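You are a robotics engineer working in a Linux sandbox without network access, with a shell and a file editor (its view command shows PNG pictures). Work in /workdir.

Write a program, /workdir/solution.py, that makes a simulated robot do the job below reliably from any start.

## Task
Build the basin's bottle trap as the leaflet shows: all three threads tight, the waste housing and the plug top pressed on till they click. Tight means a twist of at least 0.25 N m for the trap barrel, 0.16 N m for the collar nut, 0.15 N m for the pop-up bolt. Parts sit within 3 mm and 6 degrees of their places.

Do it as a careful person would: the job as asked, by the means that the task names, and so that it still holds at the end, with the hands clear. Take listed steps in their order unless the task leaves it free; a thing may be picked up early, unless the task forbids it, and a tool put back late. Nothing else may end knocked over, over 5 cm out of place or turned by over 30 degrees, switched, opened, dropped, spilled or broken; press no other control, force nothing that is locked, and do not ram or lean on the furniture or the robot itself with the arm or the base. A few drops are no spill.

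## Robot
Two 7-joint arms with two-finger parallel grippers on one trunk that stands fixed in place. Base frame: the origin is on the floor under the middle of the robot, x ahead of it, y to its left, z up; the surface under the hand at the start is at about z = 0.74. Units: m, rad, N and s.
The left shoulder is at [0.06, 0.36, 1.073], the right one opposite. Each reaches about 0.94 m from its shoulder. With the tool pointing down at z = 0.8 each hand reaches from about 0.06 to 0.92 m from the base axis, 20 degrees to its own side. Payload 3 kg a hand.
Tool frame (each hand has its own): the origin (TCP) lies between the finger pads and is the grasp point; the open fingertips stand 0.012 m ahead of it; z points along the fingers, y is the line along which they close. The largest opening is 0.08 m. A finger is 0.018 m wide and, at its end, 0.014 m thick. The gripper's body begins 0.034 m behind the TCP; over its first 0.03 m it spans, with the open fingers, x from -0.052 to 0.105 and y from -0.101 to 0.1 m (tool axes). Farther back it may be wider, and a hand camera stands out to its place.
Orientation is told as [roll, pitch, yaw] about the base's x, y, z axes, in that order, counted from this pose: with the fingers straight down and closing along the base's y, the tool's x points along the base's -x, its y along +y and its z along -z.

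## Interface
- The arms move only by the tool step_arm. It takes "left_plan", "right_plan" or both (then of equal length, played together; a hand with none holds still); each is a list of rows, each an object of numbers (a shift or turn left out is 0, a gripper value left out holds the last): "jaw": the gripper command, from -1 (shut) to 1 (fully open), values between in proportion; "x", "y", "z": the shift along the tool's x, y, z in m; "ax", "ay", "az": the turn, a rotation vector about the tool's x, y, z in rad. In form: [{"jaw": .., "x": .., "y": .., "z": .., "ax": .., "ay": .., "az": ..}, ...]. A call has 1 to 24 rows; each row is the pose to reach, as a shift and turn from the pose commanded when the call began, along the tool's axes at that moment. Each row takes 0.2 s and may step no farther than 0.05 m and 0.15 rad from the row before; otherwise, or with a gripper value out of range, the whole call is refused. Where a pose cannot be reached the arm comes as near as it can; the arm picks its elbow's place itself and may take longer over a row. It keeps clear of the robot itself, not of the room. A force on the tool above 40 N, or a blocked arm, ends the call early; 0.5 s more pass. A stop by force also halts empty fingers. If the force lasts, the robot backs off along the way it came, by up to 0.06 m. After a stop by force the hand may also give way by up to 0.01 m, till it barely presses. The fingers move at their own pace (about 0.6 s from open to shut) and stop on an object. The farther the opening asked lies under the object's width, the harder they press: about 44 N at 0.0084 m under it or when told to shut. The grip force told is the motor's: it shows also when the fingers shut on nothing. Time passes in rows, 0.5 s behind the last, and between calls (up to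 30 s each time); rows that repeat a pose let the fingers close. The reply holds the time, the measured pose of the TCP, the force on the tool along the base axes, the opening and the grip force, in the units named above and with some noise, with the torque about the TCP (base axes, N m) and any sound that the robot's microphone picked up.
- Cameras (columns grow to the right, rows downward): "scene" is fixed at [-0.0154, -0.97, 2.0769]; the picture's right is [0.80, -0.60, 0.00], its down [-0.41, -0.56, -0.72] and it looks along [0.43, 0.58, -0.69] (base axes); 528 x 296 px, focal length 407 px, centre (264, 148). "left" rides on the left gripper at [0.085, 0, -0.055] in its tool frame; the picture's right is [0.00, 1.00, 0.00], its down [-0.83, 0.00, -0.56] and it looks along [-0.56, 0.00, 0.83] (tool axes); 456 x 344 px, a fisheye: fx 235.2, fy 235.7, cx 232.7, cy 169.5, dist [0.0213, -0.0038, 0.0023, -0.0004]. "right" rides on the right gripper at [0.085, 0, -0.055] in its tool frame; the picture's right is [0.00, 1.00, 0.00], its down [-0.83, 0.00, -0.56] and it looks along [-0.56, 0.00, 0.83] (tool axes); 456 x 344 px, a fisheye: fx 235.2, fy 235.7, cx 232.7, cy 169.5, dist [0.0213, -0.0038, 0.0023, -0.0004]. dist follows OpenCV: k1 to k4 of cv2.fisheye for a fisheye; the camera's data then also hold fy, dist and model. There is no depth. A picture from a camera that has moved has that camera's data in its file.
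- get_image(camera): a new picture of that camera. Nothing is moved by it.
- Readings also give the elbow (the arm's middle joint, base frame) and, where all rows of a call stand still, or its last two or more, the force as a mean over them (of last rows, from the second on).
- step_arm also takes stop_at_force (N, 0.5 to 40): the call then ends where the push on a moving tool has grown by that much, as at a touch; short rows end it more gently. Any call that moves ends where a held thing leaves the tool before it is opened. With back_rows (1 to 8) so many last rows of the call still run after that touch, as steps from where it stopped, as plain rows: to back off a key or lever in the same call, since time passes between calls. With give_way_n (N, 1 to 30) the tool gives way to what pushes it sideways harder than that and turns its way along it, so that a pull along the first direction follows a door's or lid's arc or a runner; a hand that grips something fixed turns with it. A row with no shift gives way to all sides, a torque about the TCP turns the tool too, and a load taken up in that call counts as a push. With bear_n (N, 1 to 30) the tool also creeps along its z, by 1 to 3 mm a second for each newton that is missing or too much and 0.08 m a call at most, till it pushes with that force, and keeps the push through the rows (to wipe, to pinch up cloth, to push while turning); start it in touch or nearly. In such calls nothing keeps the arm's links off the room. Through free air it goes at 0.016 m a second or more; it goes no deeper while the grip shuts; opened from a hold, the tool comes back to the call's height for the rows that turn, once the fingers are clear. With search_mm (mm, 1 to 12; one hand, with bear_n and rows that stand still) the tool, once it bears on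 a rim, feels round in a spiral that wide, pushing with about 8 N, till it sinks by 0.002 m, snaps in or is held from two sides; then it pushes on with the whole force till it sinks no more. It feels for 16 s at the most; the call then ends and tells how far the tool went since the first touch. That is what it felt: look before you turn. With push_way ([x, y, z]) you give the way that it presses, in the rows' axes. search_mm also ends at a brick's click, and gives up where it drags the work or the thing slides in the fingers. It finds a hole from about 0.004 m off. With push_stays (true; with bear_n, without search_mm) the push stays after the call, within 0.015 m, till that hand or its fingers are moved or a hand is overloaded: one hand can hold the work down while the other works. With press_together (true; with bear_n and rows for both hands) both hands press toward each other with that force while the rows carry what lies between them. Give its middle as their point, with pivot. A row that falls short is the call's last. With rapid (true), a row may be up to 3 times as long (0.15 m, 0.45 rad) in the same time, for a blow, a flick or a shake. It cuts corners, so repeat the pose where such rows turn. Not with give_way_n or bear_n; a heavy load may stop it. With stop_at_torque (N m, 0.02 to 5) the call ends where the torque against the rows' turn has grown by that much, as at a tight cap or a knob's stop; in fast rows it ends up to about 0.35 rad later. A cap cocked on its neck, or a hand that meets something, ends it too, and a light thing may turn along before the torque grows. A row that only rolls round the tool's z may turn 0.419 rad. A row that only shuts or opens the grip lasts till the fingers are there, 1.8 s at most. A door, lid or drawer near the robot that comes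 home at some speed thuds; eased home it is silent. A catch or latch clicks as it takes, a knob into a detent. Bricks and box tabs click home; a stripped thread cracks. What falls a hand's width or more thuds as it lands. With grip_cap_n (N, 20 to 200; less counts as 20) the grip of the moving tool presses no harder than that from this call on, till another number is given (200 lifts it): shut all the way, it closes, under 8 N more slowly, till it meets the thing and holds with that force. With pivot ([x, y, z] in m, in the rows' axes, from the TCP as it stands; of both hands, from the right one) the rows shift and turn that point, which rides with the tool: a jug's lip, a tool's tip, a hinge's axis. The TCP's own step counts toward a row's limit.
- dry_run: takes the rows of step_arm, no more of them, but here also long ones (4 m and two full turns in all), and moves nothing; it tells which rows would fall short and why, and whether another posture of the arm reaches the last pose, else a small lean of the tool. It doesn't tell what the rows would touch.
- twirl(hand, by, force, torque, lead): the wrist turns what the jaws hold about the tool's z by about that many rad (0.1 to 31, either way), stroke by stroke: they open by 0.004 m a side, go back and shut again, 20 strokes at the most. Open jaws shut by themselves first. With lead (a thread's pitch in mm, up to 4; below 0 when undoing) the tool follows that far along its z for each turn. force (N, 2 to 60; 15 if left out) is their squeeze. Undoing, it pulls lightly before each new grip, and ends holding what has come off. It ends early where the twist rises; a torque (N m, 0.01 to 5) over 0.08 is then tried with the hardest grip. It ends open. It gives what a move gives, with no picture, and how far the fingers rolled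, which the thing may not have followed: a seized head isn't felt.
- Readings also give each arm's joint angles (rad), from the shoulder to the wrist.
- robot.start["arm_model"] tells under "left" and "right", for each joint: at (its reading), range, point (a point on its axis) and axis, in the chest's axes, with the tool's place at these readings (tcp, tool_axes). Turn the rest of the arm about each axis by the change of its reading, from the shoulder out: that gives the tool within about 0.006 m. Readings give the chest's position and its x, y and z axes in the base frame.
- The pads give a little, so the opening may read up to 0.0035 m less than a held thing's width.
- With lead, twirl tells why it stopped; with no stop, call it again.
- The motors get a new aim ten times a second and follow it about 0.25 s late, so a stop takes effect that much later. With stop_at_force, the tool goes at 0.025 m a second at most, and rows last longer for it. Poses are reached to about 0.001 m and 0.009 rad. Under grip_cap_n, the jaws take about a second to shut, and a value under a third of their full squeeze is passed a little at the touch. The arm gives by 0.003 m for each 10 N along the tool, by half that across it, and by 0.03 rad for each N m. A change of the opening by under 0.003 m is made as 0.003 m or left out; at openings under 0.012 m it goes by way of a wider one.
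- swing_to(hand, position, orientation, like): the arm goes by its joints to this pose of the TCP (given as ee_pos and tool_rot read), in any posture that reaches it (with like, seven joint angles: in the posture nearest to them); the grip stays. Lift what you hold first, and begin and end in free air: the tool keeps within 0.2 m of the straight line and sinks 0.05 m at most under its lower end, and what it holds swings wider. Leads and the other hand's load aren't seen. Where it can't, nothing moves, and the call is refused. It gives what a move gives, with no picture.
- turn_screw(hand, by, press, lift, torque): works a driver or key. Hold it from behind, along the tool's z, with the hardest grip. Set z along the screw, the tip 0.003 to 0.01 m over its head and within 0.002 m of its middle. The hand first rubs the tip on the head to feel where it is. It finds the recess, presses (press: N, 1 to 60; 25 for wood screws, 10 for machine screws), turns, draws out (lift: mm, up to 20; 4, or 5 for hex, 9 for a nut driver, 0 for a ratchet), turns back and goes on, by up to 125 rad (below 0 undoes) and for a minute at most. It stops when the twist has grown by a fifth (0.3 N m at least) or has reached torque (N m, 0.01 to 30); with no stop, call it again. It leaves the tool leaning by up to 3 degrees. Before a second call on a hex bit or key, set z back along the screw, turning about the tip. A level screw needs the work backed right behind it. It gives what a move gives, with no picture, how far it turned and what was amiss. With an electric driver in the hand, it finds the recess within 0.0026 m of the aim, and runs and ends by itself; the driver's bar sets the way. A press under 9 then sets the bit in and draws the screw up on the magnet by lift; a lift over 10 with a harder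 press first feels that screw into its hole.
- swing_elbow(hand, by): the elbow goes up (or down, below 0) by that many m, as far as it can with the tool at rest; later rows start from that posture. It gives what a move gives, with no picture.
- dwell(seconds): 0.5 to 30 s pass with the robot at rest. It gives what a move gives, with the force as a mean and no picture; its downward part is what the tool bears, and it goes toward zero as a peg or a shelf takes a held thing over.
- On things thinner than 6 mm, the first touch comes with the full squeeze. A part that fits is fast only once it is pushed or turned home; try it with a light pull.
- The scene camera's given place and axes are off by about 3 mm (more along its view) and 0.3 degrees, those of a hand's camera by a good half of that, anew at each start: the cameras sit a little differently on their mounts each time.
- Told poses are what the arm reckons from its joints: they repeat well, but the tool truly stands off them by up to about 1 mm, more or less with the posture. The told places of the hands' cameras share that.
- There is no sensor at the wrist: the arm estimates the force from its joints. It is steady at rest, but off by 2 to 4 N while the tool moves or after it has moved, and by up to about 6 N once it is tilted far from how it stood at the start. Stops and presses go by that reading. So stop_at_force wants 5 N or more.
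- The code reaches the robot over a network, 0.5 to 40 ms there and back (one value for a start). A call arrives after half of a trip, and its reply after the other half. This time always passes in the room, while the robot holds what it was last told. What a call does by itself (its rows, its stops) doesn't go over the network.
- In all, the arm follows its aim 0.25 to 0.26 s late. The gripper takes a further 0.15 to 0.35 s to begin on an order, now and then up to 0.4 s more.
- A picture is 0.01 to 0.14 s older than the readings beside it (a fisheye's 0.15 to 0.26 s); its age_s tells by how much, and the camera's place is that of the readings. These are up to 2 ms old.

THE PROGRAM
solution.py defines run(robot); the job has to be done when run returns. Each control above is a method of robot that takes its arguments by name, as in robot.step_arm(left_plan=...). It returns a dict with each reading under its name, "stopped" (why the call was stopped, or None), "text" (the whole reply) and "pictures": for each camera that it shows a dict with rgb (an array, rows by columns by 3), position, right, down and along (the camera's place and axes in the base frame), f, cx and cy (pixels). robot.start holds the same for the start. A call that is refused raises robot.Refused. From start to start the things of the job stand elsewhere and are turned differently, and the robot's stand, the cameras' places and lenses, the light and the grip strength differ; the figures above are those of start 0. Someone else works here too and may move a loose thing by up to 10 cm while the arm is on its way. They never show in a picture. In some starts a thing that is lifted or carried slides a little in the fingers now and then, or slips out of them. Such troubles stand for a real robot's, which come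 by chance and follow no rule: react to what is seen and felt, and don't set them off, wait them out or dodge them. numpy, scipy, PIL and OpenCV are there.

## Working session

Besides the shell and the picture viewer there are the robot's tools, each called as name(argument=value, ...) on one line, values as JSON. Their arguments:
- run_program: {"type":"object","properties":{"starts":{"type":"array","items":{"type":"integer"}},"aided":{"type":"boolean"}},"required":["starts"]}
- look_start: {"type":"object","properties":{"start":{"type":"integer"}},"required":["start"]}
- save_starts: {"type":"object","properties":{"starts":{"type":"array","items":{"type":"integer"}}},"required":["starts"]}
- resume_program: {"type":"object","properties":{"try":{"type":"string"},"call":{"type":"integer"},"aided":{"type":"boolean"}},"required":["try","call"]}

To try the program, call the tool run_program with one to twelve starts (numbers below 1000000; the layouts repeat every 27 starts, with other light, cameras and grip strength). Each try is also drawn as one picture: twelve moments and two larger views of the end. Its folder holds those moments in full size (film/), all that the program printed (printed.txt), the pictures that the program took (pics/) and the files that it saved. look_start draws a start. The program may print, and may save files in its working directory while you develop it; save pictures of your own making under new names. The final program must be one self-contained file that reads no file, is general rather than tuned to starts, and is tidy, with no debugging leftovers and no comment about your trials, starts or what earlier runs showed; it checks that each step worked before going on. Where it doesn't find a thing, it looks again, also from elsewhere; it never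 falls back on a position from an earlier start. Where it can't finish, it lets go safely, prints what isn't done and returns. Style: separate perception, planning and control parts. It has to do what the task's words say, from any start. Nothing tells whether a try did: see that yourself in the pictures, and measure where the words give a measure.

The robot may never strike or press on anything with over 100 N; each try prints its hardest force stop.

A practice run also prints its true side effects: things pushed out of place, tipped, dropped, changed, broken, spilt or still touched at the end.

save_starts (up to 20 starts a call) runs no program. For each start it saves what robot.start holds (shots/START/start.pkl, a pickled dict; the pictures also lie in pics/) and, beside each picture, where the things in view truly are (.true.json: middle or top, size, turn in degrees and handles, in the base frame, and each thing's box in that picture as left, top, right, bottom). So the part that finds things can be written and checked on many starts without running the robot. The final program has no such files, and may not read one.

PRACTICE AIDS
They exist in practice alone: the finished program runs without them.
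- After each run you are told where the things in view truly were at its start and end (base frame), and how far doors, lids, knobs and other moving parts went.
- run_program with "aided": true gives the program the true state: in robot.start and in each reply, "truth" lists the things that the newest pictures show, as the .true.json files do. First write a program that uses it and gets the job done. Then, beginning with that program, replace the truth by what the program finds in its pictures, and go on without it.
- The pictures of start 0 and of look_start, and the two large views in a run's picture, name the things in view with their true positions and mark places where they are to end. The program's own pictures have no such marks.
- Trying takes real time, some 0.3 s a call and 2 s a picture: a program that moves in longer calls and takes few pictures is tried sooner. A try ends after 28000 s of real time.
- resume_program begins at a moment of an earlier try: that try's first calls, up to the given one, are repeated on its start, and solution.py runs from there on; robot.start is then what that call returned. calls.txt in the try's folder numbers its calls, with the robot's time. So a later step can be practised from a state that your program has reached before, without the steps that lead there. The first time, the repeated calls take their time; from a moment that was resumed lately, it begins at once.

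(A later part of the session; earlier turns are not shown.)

```bash
cd /workdir && cat src/60_job.py
```

```text
# ======================================================================
# The job
# ======================================================================

# Where each hand stands to look over the table, and the region in which the board is sought.
LOOKOUTS = {"right": ((0.704, -0.06), (0.754, -0.22), (0.704, -0.38)),
            "left": ((0.704, 0.42), (0.754, 0.26), (0.704, 0.10))}
LOOKOUT_Z, LOOKOUT_PITCH = 0.941, 0.316
BOARD_REGION = (np.array([0.6, -0.25]), np.array([0.93, 0.25]))
LIKELY = 0.46


class Scout:
    """Takes the hand cameras to where they see the things, and keeps the world up to date."""

    def __init__(self, hands):
        self.hands, self.rig, self.planner, self.world = hands, hands.rig, hands.planner, hands.world
        self.inspected = set()

    def look_over_table(self, shift=0 * Z):
        views = []
        for hand, places in LOOKOUTS.items():
            for x, y in places:
                tool = Pose([x, y, LOOKOUT_Z], pointing(np.pi, LOOKOUT_PITCH)).shifted(shift)
                for rise in (0.0, 0.05, 0.1):
                    if np.isfinite(self.planner.costs(self.world, hand, [[tool.shifted(rise * Z)]], 0.08)[0]):
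                        self.hands.travel(hand, tool.shifted(rise * Z), 0.08)
                        views.append(self.rig.look(hand))
                        break
        return views

    def look_from_all_sides(self):
        """Views of the board's middle with each hand turned four ways."""
        views = []
        for hand, side in zip(HANDS, (1, -1)):
            for yaw in (1.5, 0.2, -1.1, -2.4):
                place = self.world.board(np.array([0, 0.17 * side, 0.137]))
                self.hands.travel(hand, Pose([min(place[0] - 0.03, 0.72), *place[1:]], pointing(np.pi + side * yaw)))
                views.append(self.rig.look(hand))
        return views

    def table_bounds(self):
        return self.world.board.t[:2] - BOARD_HALF - 0.1, self.world.board.t[:2] + BOARD_HALF + 0.1

    def survey(self):
        """Finds the board, corrects the cameras' mounts and finds all the parts."""
        world = self.world
        for shift in (0 * Z, 0.04 * Z - 0.06 * X):
            views = self.look_over_table(shift)
            board = find_board(views, *BOARD_REGION)
            if board:
                break
        else:
            raise Setback("the board with the holder is not to be seen")
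        world.set_board(board)
        score, base = settle("base", Pose(board.t), best_views(views, board.t, 4), world.others())
        if score > DOUBTFUL:
            world.things["base"] = upright(base).at_height(BOARD_Z)
        for name, place in zip(("seal", "gasket"), RAILS):
            self.seek(name, views, board.t[:2] + place - 0.03, board.t[:2] + place + 0.03)
        calibrate(views + self.look_from_all_sides(), world)
        for name in RESTS:
            if name not in world.things:
                self.seek(name, views, *self.table_bounds())

    def seek(self, name, views, low, high, least=DOUBTFUL):
        """Searches the views for a part within the bounds. Returns whether it was found."""
        score, pose = search(name, views, self.world, low, high, enough=LIKELY)
        if score > least:
            self.world.things[name] = squared(name, pose)
            self.inspected.discard(name)
        return score > least

    def look_at(self, point, distance, count=2, views=(), worth=lambda tool: 0.0, **angles):
        """Views of a point from so many different sides, the given views among them."""
        options, views = self.planner.viewpoints(self.world, point, distance, **angles), list(views)

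        def effort(option):
            cost, hand, tool = option
            sight = unit(point - (tool @ CAMERA).t)
            sameness = sum(max(0.8 - between(sight, unit(point - view.camera.t)), 0) for view in views)
            way, angle = self.rig.pose(hand).gap(tool)
            return cost + way + 0.15 * angle + 0.6 * (not self.hands.at_work[hand]) + 6 * sameness - worth(tool)

        for _ in range(count + 3):
            if not options or len(views) >= count:
                break
            _, hand, tool = best = min(options, key=effort)
            options = [option for option in options if option[1] != hand or option[2].gap(tool)[1] > 0.3]
            try:
                self.hands.travel(hand, tool, 0.08)
                views.append(self.rig.look(hand))
            except Setback as setback:
                print(f"No view from there: {setback}")
        return views

    def find(self, name, last_place=None):
        """Finds a part that is not where it was thought to be: first round that place, then all over the table."""
        world = self.world
        if last_place is None and name in world.things:
            last_place = world.middle(name)
        world.things.pop(name, None)
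        if last_place is not None:
            views = self.look_at(np.r_[last_place[:2], BOARD_Z + 0.03], 0.25, pitches=(0, 18, 34))
            if self.seek(name, views, last_place[:2] - 0.13, last_place[:2] + 0.13, LIKELY):
                return
        for shift in (0 * Z, 0.04 * Z - 0.06 * X):
            if self.seek(name, self.look_over_table(shift), *self.table_bounds()):
                return
        raise Setback(f"the {name} is not to be seen")

    def inspect(self, name):
        """Looks closely at a part that does not plainly stand on the board."""
        world, pose = self.world, self.world.things[name]
        margin = (BOARD_HALF - np.abs(world.board.local(pose.t)[:2])).min()
        if name in self.inspected or (pose.tilt < 0.1 and margin > 0.01):
            return
        middle = world.middle(name)
        views = self.look_at(middle, 0.16)
        score, pose = refit(name, pose, views, world) if views else (0.0, pose)
        if score < SURE and views:
            found = search(name, views, world, middle[:2] - 0.025, middle[:2] + 0.025)
            score, pose = max((score, pose), found, key=lambda choice: choice[0])
        if score < DOUBTFUL:
            raise Setback(f"the {name} is not where it was")
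        world.things[name] = squared(name, pose)
        if name == "bolt":
            self.find_bolt_thread()
        self.inspected.add(name)

    def find_bolt_thread(self):
        """Tells the bolt's two ends apart by the ripple of its thread."""
        world, ripples = self.world, np.zeros((0, 2))
        for distance in (0.075, 0.085, 0.1):
            pose, middle = world.things["bolt"], world.middle("bolt")
            views = self.look_at(middle, distance, 1, pitches=(0, -10, 10), bearings=(0.0, 0.2, 0.4),
                                 worth=lambda tool: -8 * abs(unit((tool @ CAMERA).t - middle) @ pose.axis))
            for view in views:
                score, near = settle("bolt", pose, [view], world.others("bolt"), known=True)
                if score < 0.25:
                    raise Setback("the bolt is not where it was")
                ends = (near, end_for_end("bolt", squared("bolt", near)))
                ripples = np.r_[ripples, [[thread_ripple(end, view) for end in ends]]]
            foot, head = np.nan_to_num(ripples, nan=0.0).max(axis=0, initial=0.0)
            if max(foot, head) > 2.5 * min(foot, head) > 0:
                break
        if head > foot:
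            world.things["bolt"] = squared("bolt", end_for_end("bolt", world.things["bolt"]))

    def confirm(self, name, views):
        """Checks that a loose part still rests as it was seen, and takes over its finer pose."""
        before, middle = self.world.things[name], self.world.middle(name)
        score, pose = refit(name, before, views, self.world)
        if score < DOUBTFUL:
            raise Setback(f"the {name} is not where it was")
        self.world.things[name] = pose
        if np.linalg.norm(self.world.middle(name) - middle) > 0.008 or before.gap(pose)[1] > 0.25:
            raise Setback(f"the {name} rests otherwise than was thought")

    def aim_at(self, name, views, screens=()):
        """Takes over the place of a part on the trap, whose height is known. Returns whether the views show it."""
        world = self.world
        score, pose = settle(name, world.things[name], views, [*world.others(name), *screens], AT_HEIGHT, known=True)
        if score > DOUBTFUL:
            world.things[name] = pose
        return score > DOUBTFUL

    def track(self, name, views):
        """Takes over the pose of a part on the trap, at whatever height. Returns whether the views show it."""
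        score, pose = fit_on_trap(name, views, self.world) if views else (0.0, None)
        if score > DOUBTFUL:
            heights = BOARD_Z + np.array([STEPS[name].seat, STEPS[name].rest])
            errors = np.abs(heights - pose.t[2])
            self.world.things[name] = pose.at_height(heights[errors.argmin()]) if errors.min() < 0.0015 else pose
        return score > DOUBTFUL

    def look_at_trap(self, name, count=2, views=()):
        top = self.world.place_for(name, STEPS[name].rest + SHAPES[name].height).t
        return self.look_at(top, 0.16 if name == "barrel" else 0.13, count, views)

    def sees_on_trap(self, name, views=()):
        """Whether a part sits on the trap, as seen from two sides and in doubt from four."""
        for count in (2, 4):
            views = self.look_at_trap(name, count, views)
            if self.track(name, views) and self.world.is_put_on(name):
                return True
        return False


class Job:
    """The leaflet's steps, each with its checks and its ways out of trouble."""

    def __init__(self, robot):
        self.rig, self.planner, self.world = Rig(robot), Planner(robot.start), World()
        self.hands = Hands(self.rig, self.planner, self.world)
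        self.scout = Scout(self.hands)
        self.barred, self.handled, self.fastened, self.done = [], None, set(), []

    def build(self):
        self.attempt(self.scout.survey, "finding the parts")
        for name in STEPS:
            if name == "sieve":
                self.clear_ahead()
            self.attempt(lambda: self.install(name), f"fitting the {name}")
            self.done.append(name)

    def attempt(self, action, what, tries=8):
        """Does something till it works, setting things right after each setback."""
        self.barred = []
        for k in range(tries):
            try:
                if k:
                    self.recover()
                return action()
            except Setback as setback:
                print(f"While {what}: {setback}")
        raise Setback(f"gave up {what}")

    def free_hands(self):
        """Sets down what the hands carry and draws them back from what they touch."""
        rig, hands = self.rig, self.hands
        for hand in sorted(HANDS, key=lambda hand: -rig.pose(hand).axis[2]):
            load = hands.loads[hand]
            if load and rig.holds(hand, load.grasp.width):
                self.raise_load(hand)
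                self.set_down(hand)
            elif hands.at_work[hand]:
                width = load.grasp.opening if load else rig.width(hand)
                gripping = rig.readings[f"{hand}_finger_force"] > 8 and width > 0.002
                near = min(self.planner.hand_room(self.world, [rig.pose(hand)], width)[:2]) < 0.01
                if load or gripping or near:
                    hands.let_go(hand, min(width + 0.009 * gripping, 0.08), 0.04)

    def recover(self):
        """Frees the hands and finds the part that was being handled."""
        world = self.world
        places = [self.rig.pose(hand).t for hand, load in self.hands.loads.items() if load]
        self.free_hands()
        name = self.handled
        if name is None:
            return
        place = world.middle(name) if name in world.things else places[0] if places else None
        if name in self.fastened:
            self.scout.sees_on_trap(name)
        else:
            world.built = [built for built in world.built if built != name]
            at_trap = place is not None and world.is_at_trap(Pose(place))
            if at_trap:
                world.things.setdefault(name, world.place_for(name, STEPS[name].rest))
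            if not (at_trap and self.scout.track(name, self.scout.look_at_trap(name, 3))):
                self.scout.find(name, place)
        self.handled = None

    def clear_ahead(self):
        """Moves away the parts that the growing trap would put out of the hands' reach."""
        world = self.world
        for name in world.loose():
            if list(STEPS).index(name) > list(STEPS).index("barrel") and world.aside(name) < 0.14:
                in_outlet_sweep = world.top(name) > BOARD_Z + 0.06 and world.aside(name) < 0.1
                if in_outlet_sweep or self.planner.will_be_blocked(world, name):
                    try:
                        self.attempt(lambda: self.move_aside(name), f"moving the {name} aside", 4)
                    except Setback as setback:
                        print(f"Left for later: {setback}")
                        self.recover()

    def install(self, name):
        world = self.world
        if name not in world.built:
            if name not in world.things:
                self.scout.find(name)
            if not (world.is_put_on(name) or world.is_at_trap(world.things[name]) and self.scout.sees_on_trap(name)):
                self.bring(name)
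            world.built.append(name)
        if name in THREADS:
            self.run_down(name)
            self.tighten(name)
        elif name in CLICKS:
            self.click_home(name)
        elif name in RINGS:
            self.seat_ring(name)

    # Carrying

    def with_room(self, plan, point, spare=()):
        """The plan for the world as it is; if there is none, a loose part near the point is first moved aside."""
        world, result = self.world, plan(self.world)
        neighbours = [name for name in world.loose() if name not in spare]
        for name in sorted(neighbours, key=lambda name: np.linalg.norm(world.middle(name) - point))[:3]:
            if result is None and plan(world.changed(**{name: None})) is not None:
                self.move_aside(name, spare)
                result = plan(world)
        if result is None:
            raise Setback("no hand has room there")
        return result

    def bring(self, name):
        """Takes a part to the trap, by way of a free spot if no grasp serves both where it is and there."""
        for _ in range(3):
            self.handled = name
            self.scout.inspect(name)
            carry = self.planner.to_trap(self.world, name, self.barred)
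            if carry and carry.cost < 7:
                self.fetch(name, carry)
                return self.put_on(carry.hand, name, carry.targets)
            self.move_aside(name)
        raise Setback(f"no hand can take the {name} to the trap")

    def move_aside(self, name, spare=()):
        self.handled = name
        self.scout.inspect(name)
        carry = self.with_room(lambda world: self.planner.to_free_spot(world, name, self.barred),
                               self.world.middle(name), (name, *spare))
        self.fetch(name, carry)
        self.set_down(carry.hand, carry.targets)

    def fetch(self, name, carry):
        """Hovers over a part, checks where it is and takes it."""
        hand, grasp, views = carry.hand, carry.grasp, []
        self.handled, tool = name, self.world.things[name] @ grasp.tool
        self.barred.append((hand, tool))
        hovers = [tool.backed(HOVER + 0.05), tool.backed(HOVER).shifted(0.05 * Z)]
        costs = self.planner.costs(self.world, hand, [[hover] for hover in hovers], grasp.opening)
        for hover in ([hovers[costs.argmin()]] if np.isfinite(costs.min()) else []) + [tool.backed(HOVER)]:
            self.hands.travel(hand, hover, grasp.opening, [name])
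            views.append(self.rig.look(hand))
            self.scout.confirm(name, views)
        self.hands.take(hand, name, grasp)
        self.barred.pop()

    def check_load(self, hand, view):
        """Takes over how the hand holds its load from the view."""
        load = self.hands.loads[hand]
        score, held = fit_held(load.name, load.grasp.tool.inverse(), view)
        if score > 0.25:
            self.hands.loads[hand] = load._replace(grasp=load.grasp._replace(tool=held.inverse()))

    def best_target(self, hand, targets):
        name, grasp, _ = self.hands.loads[hand]
        costs = self.planner.put_costs(self.world, hand, name, grasp, targets, 0.003) if targets else np.array([np.inf])
        if not np.isfinite(costs.min()):
            raise Setback(f"the {name} cannot be put there as it is held")
        return targets[np.argmin(costs + [0.15 * self.rig.pose(hand).gap(t @ grasp.tool)[1] for t in targets])]

    def raise_load(self, hand):
        """Lifts a load clear of the trap if it is there."""
        name, grasp, _ = self.hands.loads[hand]
        tool = self.rig.pose(hand)
        part = tool @ grasp.tool.inverse()
        if self.world.is_at_trap(part):
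            clear = max(self.world.top(built) for built in ("holder", *self.world.built)) + OVER_TRAP
            self.rig.move(hand, tool.shifted(max(clear - part.t[2], 0) * Z), 0.01)

    def set_down(self, hand, targets=None):
        """Puts a hand's load on a free spot of the board."""
        rig, hands, world = self.rig, self.hands, self.world
        name, _, rested = hands.loads[hand]
        self.check_load(hand, rig.look(hand))
        if targets is None:
            targets = self.planner.resting_targets(world, name, nearest_rest(name, rested))
        target = self.best_target(hand, targets)
        hands.travel(hand, (target @ hands.loads[hand].grasp.tool).shifted(0.03 * Z))
        self.check_load(hand, rig.look(hand))
        grasp = hands.loads[hand].grasp
        rig.feel(hand, (target @ grasp.tool).shifted(-0.006 * Z), 0.003)
        world.things[name] = squared(name, rig.pose(hand) @ grasp.tool.inverse())
        hands.let_go(hand, release_opening(grasp))
        score, pose = refit(name, world.things[name], [rig.look(hand)], world)
        if score < DOUBTFUL:
            raise Setback(f"the {name} did not stay where it was put")
        world.things[name], self.handled = squared(name, pose), None

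    def put_on(self, hand, name, targets):
        """Holds a part over the trap, looks at both from two sides, lowers it and lets go."""
        rig, hands, world, step = self.rig, self.hands, self.world, STEPS[name]
        self.check_load(hand, rig.look(hand))
        target = self.best_target(hand, targets)
        over = target.at_height(max(world.top(built) for built in ("holder", *world.built)) + OVER_TRAP)
        grasp = hands.loads[hand].grasp
        sides = [pose @ grasp.tool for pose in spun(over, (0.8, -0.8, 0.45, -0.45))]
        costs = self.planner.costs(world, hand, [[side] for side in sides], grasp.width)
        costs += [0.2 * rig.pose(hand).gap(side)[1] + (k > 1) for k, side in enumerate(sides)]
        views = []
        for hover in ([sides[costs.argmin()]] if costs.min() < 3 else []) + [over @ grasp.tool]:
            hands.travel(hand, hover, near=world.built)
            views.append(rig.look(hand))
        self.check_load(hand, views[-1])
        grasp = hands.loads[hand].grasp
        self.scout.aim_at(step.taker, views, [(name, view.tool @ grasp.tool.inverse()) for view in views])
        height = stop_height(name, grasp.tool.inverse())
        target = Pose(world.place_for(name, height).t, target.R)
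        slack = np.inf if name in RINGS else 0.002 if name == "barrel" else 0.003
        hands.lower(hand, target @ grasp.tool, max(step.entry - height, 0.002), slack)
        world.things[name] = target
        hands.let_go(hand, release_opening(grasp))
        self.check_on_trap(name, [rig.look(hand)])

    def check_on_trap(self, name, views):
        if not self.scout.sees_on_trap(name, views):
            raise Setback(f"the {name} does not sit right on the trap")
        self.handled = None

    # Pressing

    def press_on(self, name, force, tried):
        """Presses on a part with the fingertips, across the ways that were tried."""
        options = self.planner.press_poses(self.world, name, tried)
        if not options:
            raise Setback(f"no hand can press on the {name}")
        _, hand, tool = min(options, key=lambda o: o[0] + self.rig.pose(o[1]).gap(o[2]) @ np.array([2.0, 0.2]))
        tried.append(tool)
        self.handled, before = name, self.world.things[name].t
        self.hands.travel(hand, tool.shifted(HOVER * Z), PRESS_OPENINGS[name], self.world.built)
        self.scout.aim_at(name, [self.rig.look(hand)])
        if self.hands.press(hand, tool.shifted(self.world.things[name].t - before), force, name in CLICKS):
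            self.fastened.add(name)
        self.check_on_trap(name, [self.rig.look(hand)])

    def seat_ring(self, name):
        tried = []
        while self.world.proud(name) > 0.0018 or self.world.things[name].tilt > 0.07:
            if len(tried) == 3:
                raise Setback(f"the {name} does not go down to its seat")
            self.press_on(name, 8 + 5 * len(tried), tried)

    def click_home(self, name):
        tried = []
        while name not in self.fastened:
            if len(tried) == 2:
                raise Setback(f"the {name} does not click")
            self.press_on(name, 34 + 3 * len(tried), tried)

    # Screwing

    def hover_for(self, name, sweep, alone=True):
        """Brings a hand over a part on the trap, ready to turn it. Returns as much of the sweep as it reaches."""
        self.handled, hands = name, self.hands
        hover = hands.stroke_start(name, sweep).shifted(HOVER * Z)
        hands.travel(sweep.hand, hover, HOLDS[name][0] + 0.012, self.world.built, alone)
        self.scout.aim_at(name, [self.rig.look(sweep.hand)])
        for angle in np.arange(sweep.angle, 0.3, -0.4):
            tool, axis = hands.stroke_start(name, sweep), self.world.things[name].t
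            if self.rig.reaches(sweep.hand, [tool.turned(-a * Z, axis) for a in np.linspace(0, angle + 0.15, 16)]):
                return sweep._replace(angle=angle)
        raise Setback(f"the {sweep.hand} hand cannot turn the {name}")

    def turn_part(self, name, angle):
        """Turns a threaded part clockwise, then looks how high it stands and where the outlet points."""
        rig, world = self.rig, self.world
        sweeps = [sweep for sweep in (self.planner.sweep(world, hand, name) for hand in HANDS) if sweep]
        if not sweeps:
            raise Setback(f"no hand can turn the {name}")
        sweep = self.hover_for(name, min(sweeps, key=lambda s: s.cost + 0.5 * (not self.hands.at_work[s.hand])))
        self.hands.come_round(name, sweep)
        self.hands.wind(name, sweep, angle)
        rig.set_jaws(sweep.hand, HOLDS[name][0] + 0.012)
        rig.move(sweep.hand, rig.pose(sweep.hand).shifted(HOVER * Z), 0.012)
        views = self.scout.look_at(world.things["barrel"].t + 0.09 * Z, 0.18, 3, [rig.look(sweep.hand)], pitches=(0, 18))
        if name != "barrel":
            self.scout.track("barrel", views)
        self.check_on_trap(name, views)
        if world.proud(name) < STEPS[name].rest - STEPS[name].seat - 0.003:
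            self.fastened.add(name)

    def run_down(self, name):
        """Turns a part down its thread till it stands on its seat."""
        for _ in range(3):
            if self.world.proud(name) < 0.0017:
                return
            self.turn_part(name, 2 * np.pi * (self.world.proud(name) / THREADS[name].pitch + 0.3))
        raise Setback(f"the {name} does not go down its thread")

    def tighten(self, name):
        """Turns the outlet to where it suits, holds the trap with one hand and twists the part with the other."""
        world, planner, thread = self.world, self.planner, THREADS[name]
        for _ in range(3):
            angle = self.with_room(lambda world: planner.outlet_turn(world, name), world.board.t)
            if angle == 0:
                break
            self.turn_part(name, angle)
        counter = self.with_room(lambda world: planner.counter(world, name), world.board.t)
        side = upright(world.things[thread.counter]) @ counter.grasp.tool
        self.hands.travel(counter.hand, side.backed(SIDE_HOVER).shifted(counter.lift * Z), counter.grasp.opening,
                          world.built)
        sweep = self.hover_for(name, counter.sweep, alone=False)
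        self.hands.come_round(name, sweep)
        try:
            self.lift_trap(name, sweep.hand, counter.lift)
            twist = self.hands.twist(name, sweep, self.hold_trap(name, counter))
        finally:
            self.release_trap(name, sweep.hand, counter)
        if twist < 1.2 * thread.twist:
            raise Setback(f"the {name} took a twist of only {twist:.2f} N m")
        print(f"The {name} is tight with a twist of {twist:.2f} N m")
        self.fastened.add(name)
        self.check_on_trap(name, [self.rig.look(sweep.hand)])

    def shift_trap(self, shift):
        self.world.things.update(self.world.with_trap(lambda pose: pose.shifted(shift)).things)

    def lift_trap(self, name, hand, lift):
        """Lifts the trap out of the holder by this part, where the other hand has to hold the base."""
        if lift:
            self.rig.grip(hand, HOLDS[name][0])
            self.shift_trap(lift * Z)
            self.rig.move(hand, self.rig.pose(hand).shifted(lift * Z), 0.012)

    def hold_trap(self, name, counter):
        """Grips the trap from the side. Returns the moment that this hand reads while nothing twists."""
        world, held = self.world, THREADS[name].counter
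        self.scout.aim_at(held, [self.rig.look(counter.hand)])
        tool = upright(world.things[held]) @ counter.grasp.tool
        self.hands.close_in(counter.hand, tool, counter.grasp, FIRM_SQUEEZE)
        self.rig.call("dwell", seconds=0.5)
        return self.rig.moment(counter.hand, world.things[name].t)

    def release_trap(self, name, hand, counter):
        """Takes the side hand away, sets the trap back into the holder if it was lifted, and lets go of it."""
        rig, hands, world = self.rig, self.hands, self.world
        if rig.pose(counter.hand).axis[2] > -0.5:
            hands.let_go(counter.hand, counter.grasp.opening, SIDE_HOVER)
        lift = world.things["base"].t[2] - BOARD_Z
        if lift > 0.02:
            self.shift_trap(-lift * Z)
            if rig.holds(hand, HOLDS[name][0]):
                rig.grip(hand, HOLDS[name][0])
                hands.lower(hand, rig.pose(hand).shifted(-lift * Z), STEPS["base"].entry, 0.005)
        rig.set_jaws(hand, HOLDS[name][0] + 0.012)
        rig.move(hand, rig.pose(hand).shifted(HOVER * Z), 0.012)

    def finish(self):
        """Frees the hands, takes them off the board and tells what is left undone."""
        for action in (self.free_hands, *(lambda hand=hand: self.hands.park(hand) for hand in HANDS)):
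            try:
                action()
            except Setback as setback:
                print(f"While clearing the hands: {setback}")
        left = [name for name in STEPS if name not in self.done]
        print(f"Not done: {', '.join(left)}" if left else "The trap is built")


def run(robot):
    job = Job(robot)
    try:
        job.build()
    except Setback as setback:
        print(f"Stopping: {setback}")
    job.finish()
```

```bash
cd /workdir && cat src/20_shapes.py && cat src/50_control.py
```

```text
# ======================================================================
# The things of the job
# ======================================================================

OUTLET_HEIGHT = 0.037
SHAPES = {
    "board": Slab(),
    "peg": Shape("wood", Lathe([(0, 0, 0), (12.5, 0, .5), (12.5, 21, .5), (0, 21, 0)])),
    "socket": Shape("wood", Lathe([(4.5, 0, 0), (13, 0, .5), (13, 20, .5), (4.5, 20, 1)])),
    "holder": Shape("wood", Lathe([(29, 0, 0), (45, 0, .5), (45, 19.7, .3), (43, 22, .3), (29, 22, .5)])),
    "base": Shape("white", Lathe([
        (0, 0, 0), (28.1, 0, 0), (28, 42, .2), (25.1, 42, 0), (25.1, 55, 0), (24.3, 56, .5),
        (22.5, 56, 1), (22.5, 4, .3), (0, 4, 0)])),
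    "sieve": Shape("green", Lathe([
        (0, 0, 0), (20.2, 0, 0), (20.2, 21, 0), (21, 21, 0), (21, 24.5, 1), (18.2, 24.5, 1), (18.2, 3, 0), (4, 3, 0),
        (4, 57, 0), (3, 58, .3), (0, 58, 0)])),
    "seal": Shape("blue", Lathe([(25.4, .6, 0), (28.9, 0, 0), (29, 4.8, .3), (25.3, 4.8, .3)])),
    "barrel": Shape("white", Lathe([
        (26.2, 0, 1), (28.5, 0, .5), (29.1, .6, 0), (29, 12.3, 0), (27.4, 12.6, .2), (27.4, 55.2, .2), (24.3, 58, .2),
        (20.2, 58, .3), (20.2, 71.2, 0), (19.3, 72, .5), (17.9, 72, 1), (17.9, 54, .3), (24, 54, 0), (24, 14, 0),
        (26, 14, 0)]), Lathe([
            (13, 23, 0), (15.8, 23, 0), (15.8, 54, .1), (16.9, 54, .2), (16.9, 63, 0), (15.9, 64, .5), (13, 64, 1)],
            Pose(OUTLET_HEIGHT * Z, axes_from(X, Y)))),
    "tube": Shape("neutral", Lathe([(13, 0, 1), (15, 0, .3), (16, 1, 0), (16, 97, 0), (15, 98, .3), (13, 98, 1)])),
    "washer": Shape("red", Lathe([(16.7, .3, 0), (17.4, .3, 0), (19.7, 6.7, .3), (16.8, 6.7, .3)])),
    "nut": Shape("white", Lathe([
        (21, 0, 1), (25, 0, .5), (24.9, 20.1, 0), (24.1, 21, .5), (16.3, 21, 1), (16.3, 20.5, 0), (21, 18, 0)])),
    "housing": Shape("white", Lathe([
        (16.5, 0, 1), (20, 0, .5), (20, 14, 0), (25, 14, 0), (28.1, 18.2, 0), (28.1, 37.3, .5), (27.6, 37.8, 0),
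        (22.6, 37.8, .3), (22.6, 42, .5), (20.6, 42, 1), (20.6, 18, 0), (16.5, 18, 0)])),
    "gasket": Shape("black", Lathe([(23.6, .7, 0), (28.9, .3, 0), (28.9, 6, .2), (23.4, 6, .2)])),
    "flange": Shape("neutral", Lathe([
        (5.5, 0, 0), (19, 0, .3), (19, 15.8, 0), (29.5, 15.8, 0), (29.5, 16.2, .3), (27, 19, .5), (17.9, 19, 1),
        (16.5, 2.8, .2), (5.1, 2.8, 1)])),
    "bolt": Shape("brass", Lathe([
        (0, 0, 0), (2.7, 0, .3), (3.8, 1.5, 0), (3.8, 12, 0), (10, 12, .3), (10.8, 13, .3), (10.8, 47.5, .3),
        (10, 48.5, .3), (3.7, 48.5, 0), (3.7, 59, 0), (2.9, 60, .3), (0, 60, 0)])),
    "plug": Shape("neutral", Lathe([
        (0, 0, 0), (12, 0, 0), (12, 11, 0), (25, 13, 0), (29, 16.6, 0), (29, 17, .3), (22, 18.8, 0), (12, 20.4, 0),
        (0, 21, 0)])),
}

# Places on the board, from the holder in its middle.
FIXTURES = {"holder": (0, 0, 0), "peg": (0.06, 0.32, 0), "socket": (-0.07, -0.315, 0)}
RAILS = ((-0.068, 0.135), (-0.068, -0.225))
DISC = (0.06, -0.14)
RAILS_HALF, RAILS_Z = np.array([0.036, 0.02]), BOARD_Z + 0.009

# How a thing may rest, the likeliest first: the tilt of its axis in degrees.
RESTS = {
    "base": (0, 90), "seal": (0,), "sieve": (0, 90), "washer": (0,), "gasket": (0,), "bolt": (90,),
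    "barrel": (90, 105, 0), "housing": (0, 90, 180), "nut": (0, 180, 90), "flange": (0, 180, 56), "tube": (0, 90),
    "plug": (0, 180, 38),
}

# The leaflet's steps. Heights are those of the part's foot over the board: where it ends, where it comes
# to rest when it is only put on, and where it may first meet a rim. It is aimed at the axis of its taker.
Step = namedtuple("Step", "seat rest entry taker")
STEPS = {
    "base": Step(0.0, 0.0, 0.022, "holder"),
    "sieve": Step(0.004, 0.004, 0.056, "base"),
    "seal": Step(0.042, 0.042, 0.056, "base"),
    "barrel": Step(0.047, 0.053, 0.056, "base"),
    "tube": Step(0.062, 0.062, 0.119, "barrel"),
    "washer": Step(0.119, 0.119, 0.160, "tube"),
    "nut": Step(0.109, 0.115, 0.160, "tube"),
    "housing": Step(0.144, 0.145, 0.160, "tube"),
    "gasket": Step(0.182, 0.182, 0.186, "housing"),
    "flange": Step(0.174, 0.174, 0.186, "housing"),
    "bolt": Step(0.163, 0.170, 0.177, "flange"),
    "plug": Step(0.212, 0.213, 0.223, "bolt"),
}

# Threads: the pitch, the twist asked for, the squeeze under which the fingers slip at about twice that,
# and the part that the other hand holds against it.
Thread = namedtuple("Thread", "pitch twist squeeze counter")
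THREADS = {
    "barrel": Thread(0.002, 0.25, 28, "base"),
    "nut": Thread(0.002, 0.16, 24, "barrel"),
    "bolt": Thread(0.00125, 0.15, 32, "housing"),
}
RINGS = ("seal", "washer", "gasket")
CLICKS = ("housing", "plug")

# Where the fingers take a part: its width there and the height of their lowest corner over its foot.
HOLDS = {
    "base": (0.056, 0.028), "sieve": (0.008, 0.048), "seal": (0.0036, 0.002), "barrel": (0.040, 0.0605),
    "tube": (0.032, 0.074), "washer": (0.0048, 0.0025), "nut": (0.050, 0.0105), "housing": (0.056, 0.018),
    "gasket": (0.0059, 0.0022), "flange": (0.059, 0.0045), "bolt": (0.022, 0.0325), "plug": (0.058, 0.0045),
}
# The opening with which the fingertips press a part home.
PRESS_OPENINGS = {"seal": 0.0525, "washer": 0.0345, "gasket": 0.048, "housing": 0.032, "plug": 0.0}


class World:
    """Where the board and the parts are, as last seen, and which parts are built in."""

    def __init__(self):
        self.board, self.things, self.built = None, {}, []

    def changed(self, **things):
        """A copy in which these things lie elsewhere or, with None, are left out."""
        world = copy.copy(self)
        world.things = {name: pose for name, pose in {**self.things, **things}.items() if pose is not None}
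        return world

    def set_board(self, board):
        self.board = board
        self.things.update({name: Pose(board(np.array(place, float))) for name, place in FIXTURES.items()})

    def floor(self, points, margin=0.0):
        """The height of what lies under the points: the table, the board or the rails on it."""
        if self.board is None:
            return np.full(points.shape[:-1], BOARD_Z)
        p = self.board.local(points)
        height = np.full(points.shape[:-1], TABLE_Z)
        for (x, y), half, top in [((0, 0), BOARD_HALF, BOARD_Z), *((at, RAILS_HALF, RAILS_Z) for at in RAILS)]:
            height[(np.abs(p[..., 0] - x) < half[0] + margin) & (np.abs(p[..., 1] - y) < half[1] + margin)] = top
        return height

    def others(self, *names):
        return [(name, pose) for name, pose in self.things.items() if name not in names]

    def middle(self, name):
        return self.things[name](SHAPES[name].middle)

    def top(self, name):
        return self.things[name](SHAPES[name].skin)[:, 2].max()

    def loose(self):
        return [name for name in STEPS if name in self.things and name not in self.built]

    def with_trap(self, change):
        """A copy in which the change of pose is made to all the parts that are built in."""
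        return self.changed(**{name: change(self.things[name]) for name in self.built})

    def before(self, name):
        """A copy in which all the steps before this part's are done."""
        world = self.changed()
        world.built = list(STEPS)[:list(STEPS).index(name)]
        for earlier in world.built:
            if earlier not in self.built:
                world.things[earlier] = world.place_for(earlier, STEPS[earlier].seat)
        return world

    def place_for(self, name, height):
        """The upright pose at this height over the board on the axis of the part that takes this one."""
        taker = STEPS[name].taker
        return Pose(self.things[taker](SHAPES[taker].height * Z)).at_height(BOARD_Z + height)

    def is_at_trap(self, pose):
        return np.linalg.norm((pose.t - self.board.t)[:2]) < 0.03

    def aside(self, name):
        """How far a part's middle is from the trap's axis."""
        return np.linalg.norm((self.middle(name) - self.board.t)[:2])

    def proud(self, name):
        """How far a part stands over its seat."""
        return self.things[name].t[2] - BOARD_Z - STEPS[name].seat

    def is_put_on(self, name):
        """Whether a part sits on the trap, straight and as deep as it goes without being pressed or turned."""
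        step, pose = STEPS[name], self.things[name]
        off = np.linalg.norm((pose.t - self.place_for(name, 0).t)[:2])
        if name in RINGS:
            return off < 0.004 and pose.tilt < 0.3 and -0.004 < self.proud(name) < step.entry - step.seat - 0.002 * (
                name != "gasket")
        return off < 0.003 and pose.tilt < 0.12 and -0.004 < self.proud(name) < step.rest - step.seat + 0.0035


# ======================================================================
# Control
# ======================================================================

ROWS, ROW_SHIFT, ROW_TURN, ROW_ROLL = 24, 0.04, 0.13, 0.4
TWIST_STEP = 0.14
TOUCH, FIRM_SQUEEZE, RING_SQUEEZE = 7.0, 200, 20
PARKED = {"left": Pose([0.52, 0.45, 1.0], DOWN), "right": Pose([0.52, -0.45, 1.0], DOWN)}


class Setback(Exception):
    """A move or a check went wrong; the step starts anew from what is then seen."""


def rows_through(poses):
    """Each pose as a shift and a turn; a turn grows past half a circle where the poses go on that way."""
    rows, last = [], np.zeros(3)
    for pose in poses:
        vector = turn_of(pose.R)
        last = min(vector, vector - 2 * np.pi * unit(vector), key=lambda choice: np.linalg.norm(choice - last))
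        rows.append(np.r_[pose.t, last])
    return np.array(rows)


def plan_of(rows):
    return [dict(zip(("x", "y", "z", "ax", "ay", "az"), map(float, row))) for row in rows]


def paced(path, step):
    """Poses one row apart along a path, gathering speed at its start and losing it toward its end."""
    gaps = np.array([a.gap(b) for a, b in pairwise(path)])
    marks = np.r_[0, np.cumsum((gaps / (step, ROW_TURN)).max(axis=1) + 1e-9)]
    speeds = np.zeros(0)
    while speeds.sum() < marks[-1]:
        k = np.arange(len(speeds) + 1)
        speeds = np.minimum(np.minimum(0.4 * (k + 1), 0.15 * (k[::-1] + 1) ** 1.4 + 0.0015 / step), 1)
    places = np.interp(np.cumsum(speeds) / speeds.sum() * marks[-1], marks, np.arange(len(path)))
    firsts = np.minimum(places.astype(int), len(path) - 2)
    return [path[i].toward(path[i + 1], place - i) for i, place in zip(firsts, places)]


class Rig:
    """The robot's controls and readings, in terms of poses."""

    def __init__(self, robot):
        self.robot, self.readings, self.clicks = robot, dict(robot.start), 0
        self.mounts = {hand: Pose() for hand in HANDS}

    def call(self, control, **arguments):
        try:
            reply = getattr(self.robot, control)(**arguments)
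        except self.robot.Refused as refusal:
            raise Setback(f"{control} was refused: {refusal}") from refusal
        self.readings.update(reply)
        self.clicks += "heard" in reply["text"] and any(word in reply["text"] for word in ("snap", "click"))
        return reply

    def pose(self, hand):
        R = Rotation.from_euler("xyz", self.readings[f"{hand}_tool_rot"]).as_matrix() @ DOWN
        return Pose(self.readings[f"{hand}_ee_pos"], R)

    def width(self, hand):
        return self.readings[f"{hand}_width"]

    def force(self, hand):
        return np.array(self.readings[f"{hand}_contact_force"])

    def moment(self, hand, point):
        """The moment on a hand about the vertical through a point."""
        lever = self.pose(hand).t - point
        return self.readings[f"{hand}_wrist_torque"][2] + np.cross(lever, self.force(hand))[2]

    def look(self, hand):
        time.sleep(0.3)
        picture = self.call("get_image", camera=hand)["pictures"][hand]
        return View(picture, hand, self.pose(hand), self.width(hand), self.mounts)

    def step(self, hand, rows, stop_at_force=None):
        """Plays rows from the pose last commanded. Returns whether the touch that was asked for ended them."""
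        guard = {"stop_at_force": stop_at_force} if stop_at_force else {}
        stopped = self.call("step_arm", **{f"{hand}_plan": plan_of(rows)}, **guard)["stopped"]
        if stopped and not (stop_at_force and "as was asked" in stopped):
            raise Setback(stopped)
        return bool(stopped)

    def follow(self, hand, poses, stop_at_force=None):
        """Takes the tool through poses one row apart. Returns whether a touch ended the way."""
        while poses:
            back = self.pose(hand).inverse()
            rows = rows_through([back @ pose for pose in poses[:ROWS]])
            leaps = np.linalg.norm(np.diff(rows[:, 3:], axis=0), axis=1) > 0.148
            count = leaps.argmax() + 1 if leaps.any() else len(rows)
            if self.step(hand, rows[:count], stop_at_force):
                return True
            distance, angle = self.pose(hand).gap(poses[count - 1])
            if distance > 0.007 or angle > 0.05:
                raise Setback(f"the {hand} arm fell short of its aim")
            poses = poses[count:]
        return False

    def move(self, hand, goal, step=ROW_SHIFT / 2, stop_at_force=None):
        return self.follow(hand, paced([self.pose(hand), goal], step), stop_at_force)

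    def trim(self, hand, goal):
        """Corrects what a move has left over, as long as that helps."""
        before = np.inf
        for _ in range(3):
            error = max(np.array(self.pose(hand).gap(goal)) / (0.0005, 0.007))
            if error < 1 or error > 0.8 * before:
                return
            self.move(hand, goal)
            before = error

    def feel(self, hand, goal, step=0.004, force=TOUCH):
        """Moves slowly toward the goal till something stops the hand twice. Returns how far short it stands."""
        short = np.inf
        for _ in range(5):
            touched = self.move(hand, goal, step, force)
            before, short = short, self.pose(hand).gap(goal)[0]
            if not touched or short > before - 0.001:
                break
        return short

    def reaches(self, hand, poses):
        """Whether the arm can follow these poses from where it stands."""
        back = self.pose(hand).inverse()
        picks = np.unique(np.linspace(0, len(poses) - 1, ROWS).round().astype(int))
        rows = rows_through([back @ poses[i] for i in picks])
        return "fall short" not in self.call("dry_run", **{f"{hand}_plan": plan_of(rows)})["text"]

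    def push(self, hand, depth):
        """Lowers the hand's aim, whatever holds the hand back."""
        down = -self.pose(hand).R[2]
        self.step(hand, [np.r_[down * depth * share, 0, 0, 0] for share in (0.5, 1, 1)])

    def swivel(self, hand, angle, sink=0.0):
        """Turns the hand's aim clockwise about the vertical through its pads, and lowers it on the way."""
        down = -self.pose(hand).R[2]
        axis, stride = (Z, ROW_ROLL) if down[2] > 0.9995 else (down, ROW_TURN)
        calls = int(abs(angle) / stride / (ROWS - 3)) + 1
        count = int(abs(angle) / stride / calls + 0.7) + 1
        shares = np.cumsum([0.5] + [1] * (count - 1) + [0.5]) / count / calls
        rows = [np.r_[axis * sink * s + PAD_CENTRE * (Z - turn(axis * angle * s) @ Z), axis * angle * s] for s in shares]
        for _ in range(calls):
            self.step(hand, rows)

    def set_jaws(self, hand, opening, squeeze=None):
        cap = {"grip_cap_n": squeeze} if squeeze else {}
        self.call("step_arm", **{f"{hand}_plan": [{"jaw": float(np.clip(opening / 0.04 - 1, -1, 1))}]}, **cap)

    def grip(self, hand, width, squeeze=FIRM_SQUEEZE):
        """Shuts the fingers and checks that they hold something of this width."""
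        for _ in range(2):
            self.set_jaws(hand, 0.0, squeeze)
            if self.width(hand) < width + 0.002:
                break
        if not self.holds(hand, width):
            raise Setback(f"the {hand} hand has shut to {self.width(hand):.4f} m, not to {width:.4f} m")

    def holds(self, hand, width):
        return max(width - 0.0045, 0.0018) < self.width(hand) < width + 0.003

    def swing(self, hand, goal, joints):
        angles = Rotation.from_matrix(goal.R @ DOWN).as_euler("xyz")
        self.call("swing_to", hand=hand, position=goal.t.tolist(), orientation=angles.tolist(), like=joints.tolist())


# What a hand has taken: the part, how the hand holds it now, and how it rested before.
Load = namedtuple("Load", "name grasp rested")
# Places round the aim at which a part is tried when it lands on a rim.
TRIALS = [np.zeros(3)] + [radius * heading(k * np.pi / 3 + twist)
                          for radius, twist in ((0.0013, 0), (0.0026, np.pi / 6)) for k in (0, 3, 1, 4, 2, 5)]


class Hands:
    """Moves of the hands among the things: travelling, taking, putting, pressing and turning."""

    def __init__(self, rig, planner, world):
        self.rig, self.planner, self.world = rig, planner, world
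        self.loads, self.at_work = dict.fromkeys(HANDS), dict.fromkeys(HANDS, True)

    def travel(self, hand, goal, opening=None, near=(), alone=True):
        """Takes a hand through the air to a pose; unless told otherwise, the other hand first leaves the board."""
        rig, load = self.rig, self.loads[hand]
        if alone and self.at_work[other(hand)] and not self._leave(other(hand)):
            self.park(hand)
            self.park(other(hand))
        if opening is not None and abs(rig.width(hand) - opening) > 0.002:
            rig.set_jaws(hand, opening)
        if not self._take_route(hand, goal, near):
            if not self.at_work[hand]:
                raise Setback(f"the {hand} hand has no free way")
            self.park(hand)
            self.travel(hand, goal, opening, near, alone)
        self.at_work[hand] = True
        if load and not rig.holds(hand, load.grasp.width):
            raise Setback(f"the {load.name} is no longer held")

    def _take_route(self, hand, goal, near):
        rig, load, world = self.rig, self.loads[hand], self.world
        skin = load.grasp.tool.local(SHAPES[load.name].skin[::3]) if load else None
        beside = (rig.pose(other(hand)), rig.width(other(hand)))
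        routes = self.planner.routes(world, hand, rig.pose(hand), goal, rig.width(hand), skin, near, beside)
        for legs in islice(routes, 10):
            starts = [rig.pose(hand)] + [leg[-1] for leg in legs]
            poses = [pose for start, leg in zip(starts, legs) for pose in paced([start, *leg], ROW_SHIFT)]
            if rig.reaches(hand, poses):
                rig.follow(hand, poses)
                return True
        return False

    def park(self, hand):
        if not self._leave(hand):
            raise Setback(f"the {hand} hand has no free way off the board")

    def _leave(self, hand):
        """Takes a hand off the board and brings its arm back to an easy posture. Returns whether it had a way."""
        rig, goal = self.rig, PARKED[hand]
        if not self._take_route(hand, goal, ()):
            pose = rig.pose(hand)
            inward = 0.06 * unit((self.planner.arms[hand].shoulder - pose.t) * (1, 1, 0))
            ways = [pose.shifted(shift).at_height(max(pose.t[2], z))
                    for z in (1.08, 1.03) for shift in (2 * inward, inward, 0 * Z)]
            if not any(self._take_route(hand, way, ()) for way in ways):
                return False
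        easy = self.planner.arms[hand].solve([goal])[2][0]
        if np.abs(rig.readings[f"{hand}_joint angles"] - easy).max() > 0.25:
            rig.swing(hand, goal, easy)
        self.at_work[hand] = False
        return True

    def close_in(self, hand, tool, grasp, squeeze):
        """Brings the open fingers from a hover round a part, and shuts them."""
        rig = self.rig
        rig.move(hand, tool.backed(0.035), 0.01)
        rig.trim(hand, tool.backed(0.035))
        if rig.feel(hand, tool) > 0.0025:
            raise Setback("something is in the fingers' way")
        rig.trim(hand, tool)
        rig.grip(hand, grasp.width, squeeze)

    def take(self, hand, name, grasp):
        """Grips a part from a hover over it and lifts it a little."""
        tool = self.world.things[name] @ grasp.tool
        self.close_in(hand, tool, grasp, RING_SQUEEZE if name in RINGS else FIRM_SQUEEZE)
        self.loads[hand] = Load(name, grasp, self.world.things.pop(name))
        self.rig.move(hand, tool.shifted(0.03 * Z), 0.01)

    def let_go(self, hand, opening, back=HOVER):
        """Opens the fingers and draws them back along themselves."""
        self.rig.set_jaws(hand, opening)
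        self.loads[hand] = None
        self.rig.move(hand, self.rig.pose(hand).backed(back), 0.012)

    def lower(self, hand, tool, entry, slack):
        """Lowers what a hand holds to where the tool has this pose; entry is how far above that it may meet a rim.

        Where it stops more than the slack too high, it is raised and tried a little aside.
        """
        rig = self.rig
        for offset in TRIALS:
            above = tool.shifted(offset + (entry + 0.003) * Z)
            if rig.pose(hand).t[2] < above.t[2] - 0.001:
                rig.move(hand, rig.pose(hand).at_height(above.t[2]), 0.01)
            if rig.feel(hand, above) > 0.003:
                break
            rig.trim(hand, above)
            rig.feel(hand, tool.shifted(offset - OVERSHOOT * Z), 0.003)
            if rig.pose(hand).t[2] < tool.t[2] + slack:
                return
        raise Setback("the part does not go down to its place")

    def press(self, hand, tool, force, till_click=False):
        """Presses with the fingertips on what lies at the tool's pose. Returns whether it clicked."""
        rig, clicks, pushed = self.rig, self.rig.clicks, 0.0
        rig.move(hand, tool.shifted(0.008 * Z), 0.01)
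        rig.trim(hand, tool.shifted(0.008 * Z))
        unloaded = rig.force(hand)[2]
        rig.feel(hand, tool.shifted(-0.012 * Z), 0.003)
        try:
            while rig.force(hand)[2] - unloaded < force and pushed < 0.04 and not (till_click and rig.clicks > clicks):
                rig.push(hand, 0.0025)
                pushed += 0.0025
        finally:
            rig.push(hand, -pushed - 0.002)
            rig.move(hand, tool.shifted(HOVER * Z), 0.012)
        return rig.clicks > clicks

    def stroke_start(self, name, sweep):
        return Pose(self.world.things[name].t) @ sweep.first

    def come_round(self, name, sweep):
        """Brings the open fingers from a hover down round a part, ready for a stroke."""
        tool = self.stroke_start(name, sweep)
        self.rig.trim(sweep.hand, tool.shifted(HOVER * Z))
        if self.rig.feel(sweep.hand, tool) > 0.003:
            raise Setback("something is in the fingers' way")
        self.rig.trim(sweep.hand, tool)

    def swing_back(self, name, sweep, angle):
        """Opens the fingers after a stroke and turns them back to its start."""
        self.rig.set_jaws(sweep.hand, HOLDS[name][0] + 0.012)
        self.rig.swivel(sweep.hand, -angle, -0.001)
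        self.rig.trim(sweep.hand, self.stroke_start(name, sweep))

    def wind(self, name, sweep, angle):
        """Turns a threaded part clockwise, stroke by stroke, and leans on it so that the thread bites."""
        rig, hand, thread, lean = self.rig, sweep.hand, THREADS[name], 0.006
        strokes = int(np.ceil(angle / sweep.angle))
        for stroke in range(strokes):
            if stroke:
                self.swing_back(name, sweep, angle / strokes)
            lead = np.clip(self.world.proud(name), 0, thread.pitch * angle / strokes / (2 * np.pi))
            rig.grip(hand, HOLDS[name][0], 30)
            rig.push(hand, lean)
            height = rig.pose(hand).t[2]
            rig.swivel(hand, angle / strokes, lead)
            sunk = np.clip(height - rig.pose(hand).t[2] + 0.0003, 0, lead)
            rig.push(hand, sunk - lead - lean)
            self.world.things[name] = self.world.things[name].shifted(-sunk * Z)

    def twist(self, name, sweep, unloaded):
        """Twists a part against the other hand till that has told a high twist for a good while; returns the twist.

        The squeeze is so light that the fingers slip before the thread is overloaded.
        """
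        rig, hand, thread, twists = self.rig, sweep.hand, THREADS[name], []
        steps, axis = max(int(min(sweep.angle, 1.8) / TWIST_STEP), 1), self.world.things[name].t
        for stroke in range(int(12 / (steps * TWIST_STEP)) + 1):
            if stroke:
                self.swing_back(name, sweep, steps * TWIST_STEP)
            rig.grip(hand, HOLDS[name][0], thread.squeeze)
            for _ in range(steps):
                rig.swivel(hand, TWIST_STEP)
                twists.append(unloaded - rig.moment(other(hand), axis))
                if len(twists) >= 10 and np.percentile(twists[-10:], 25) > 1.3 * thread.twist:
                    return np.median(twists[-10:])
        return np.median(twists[-10:])
```

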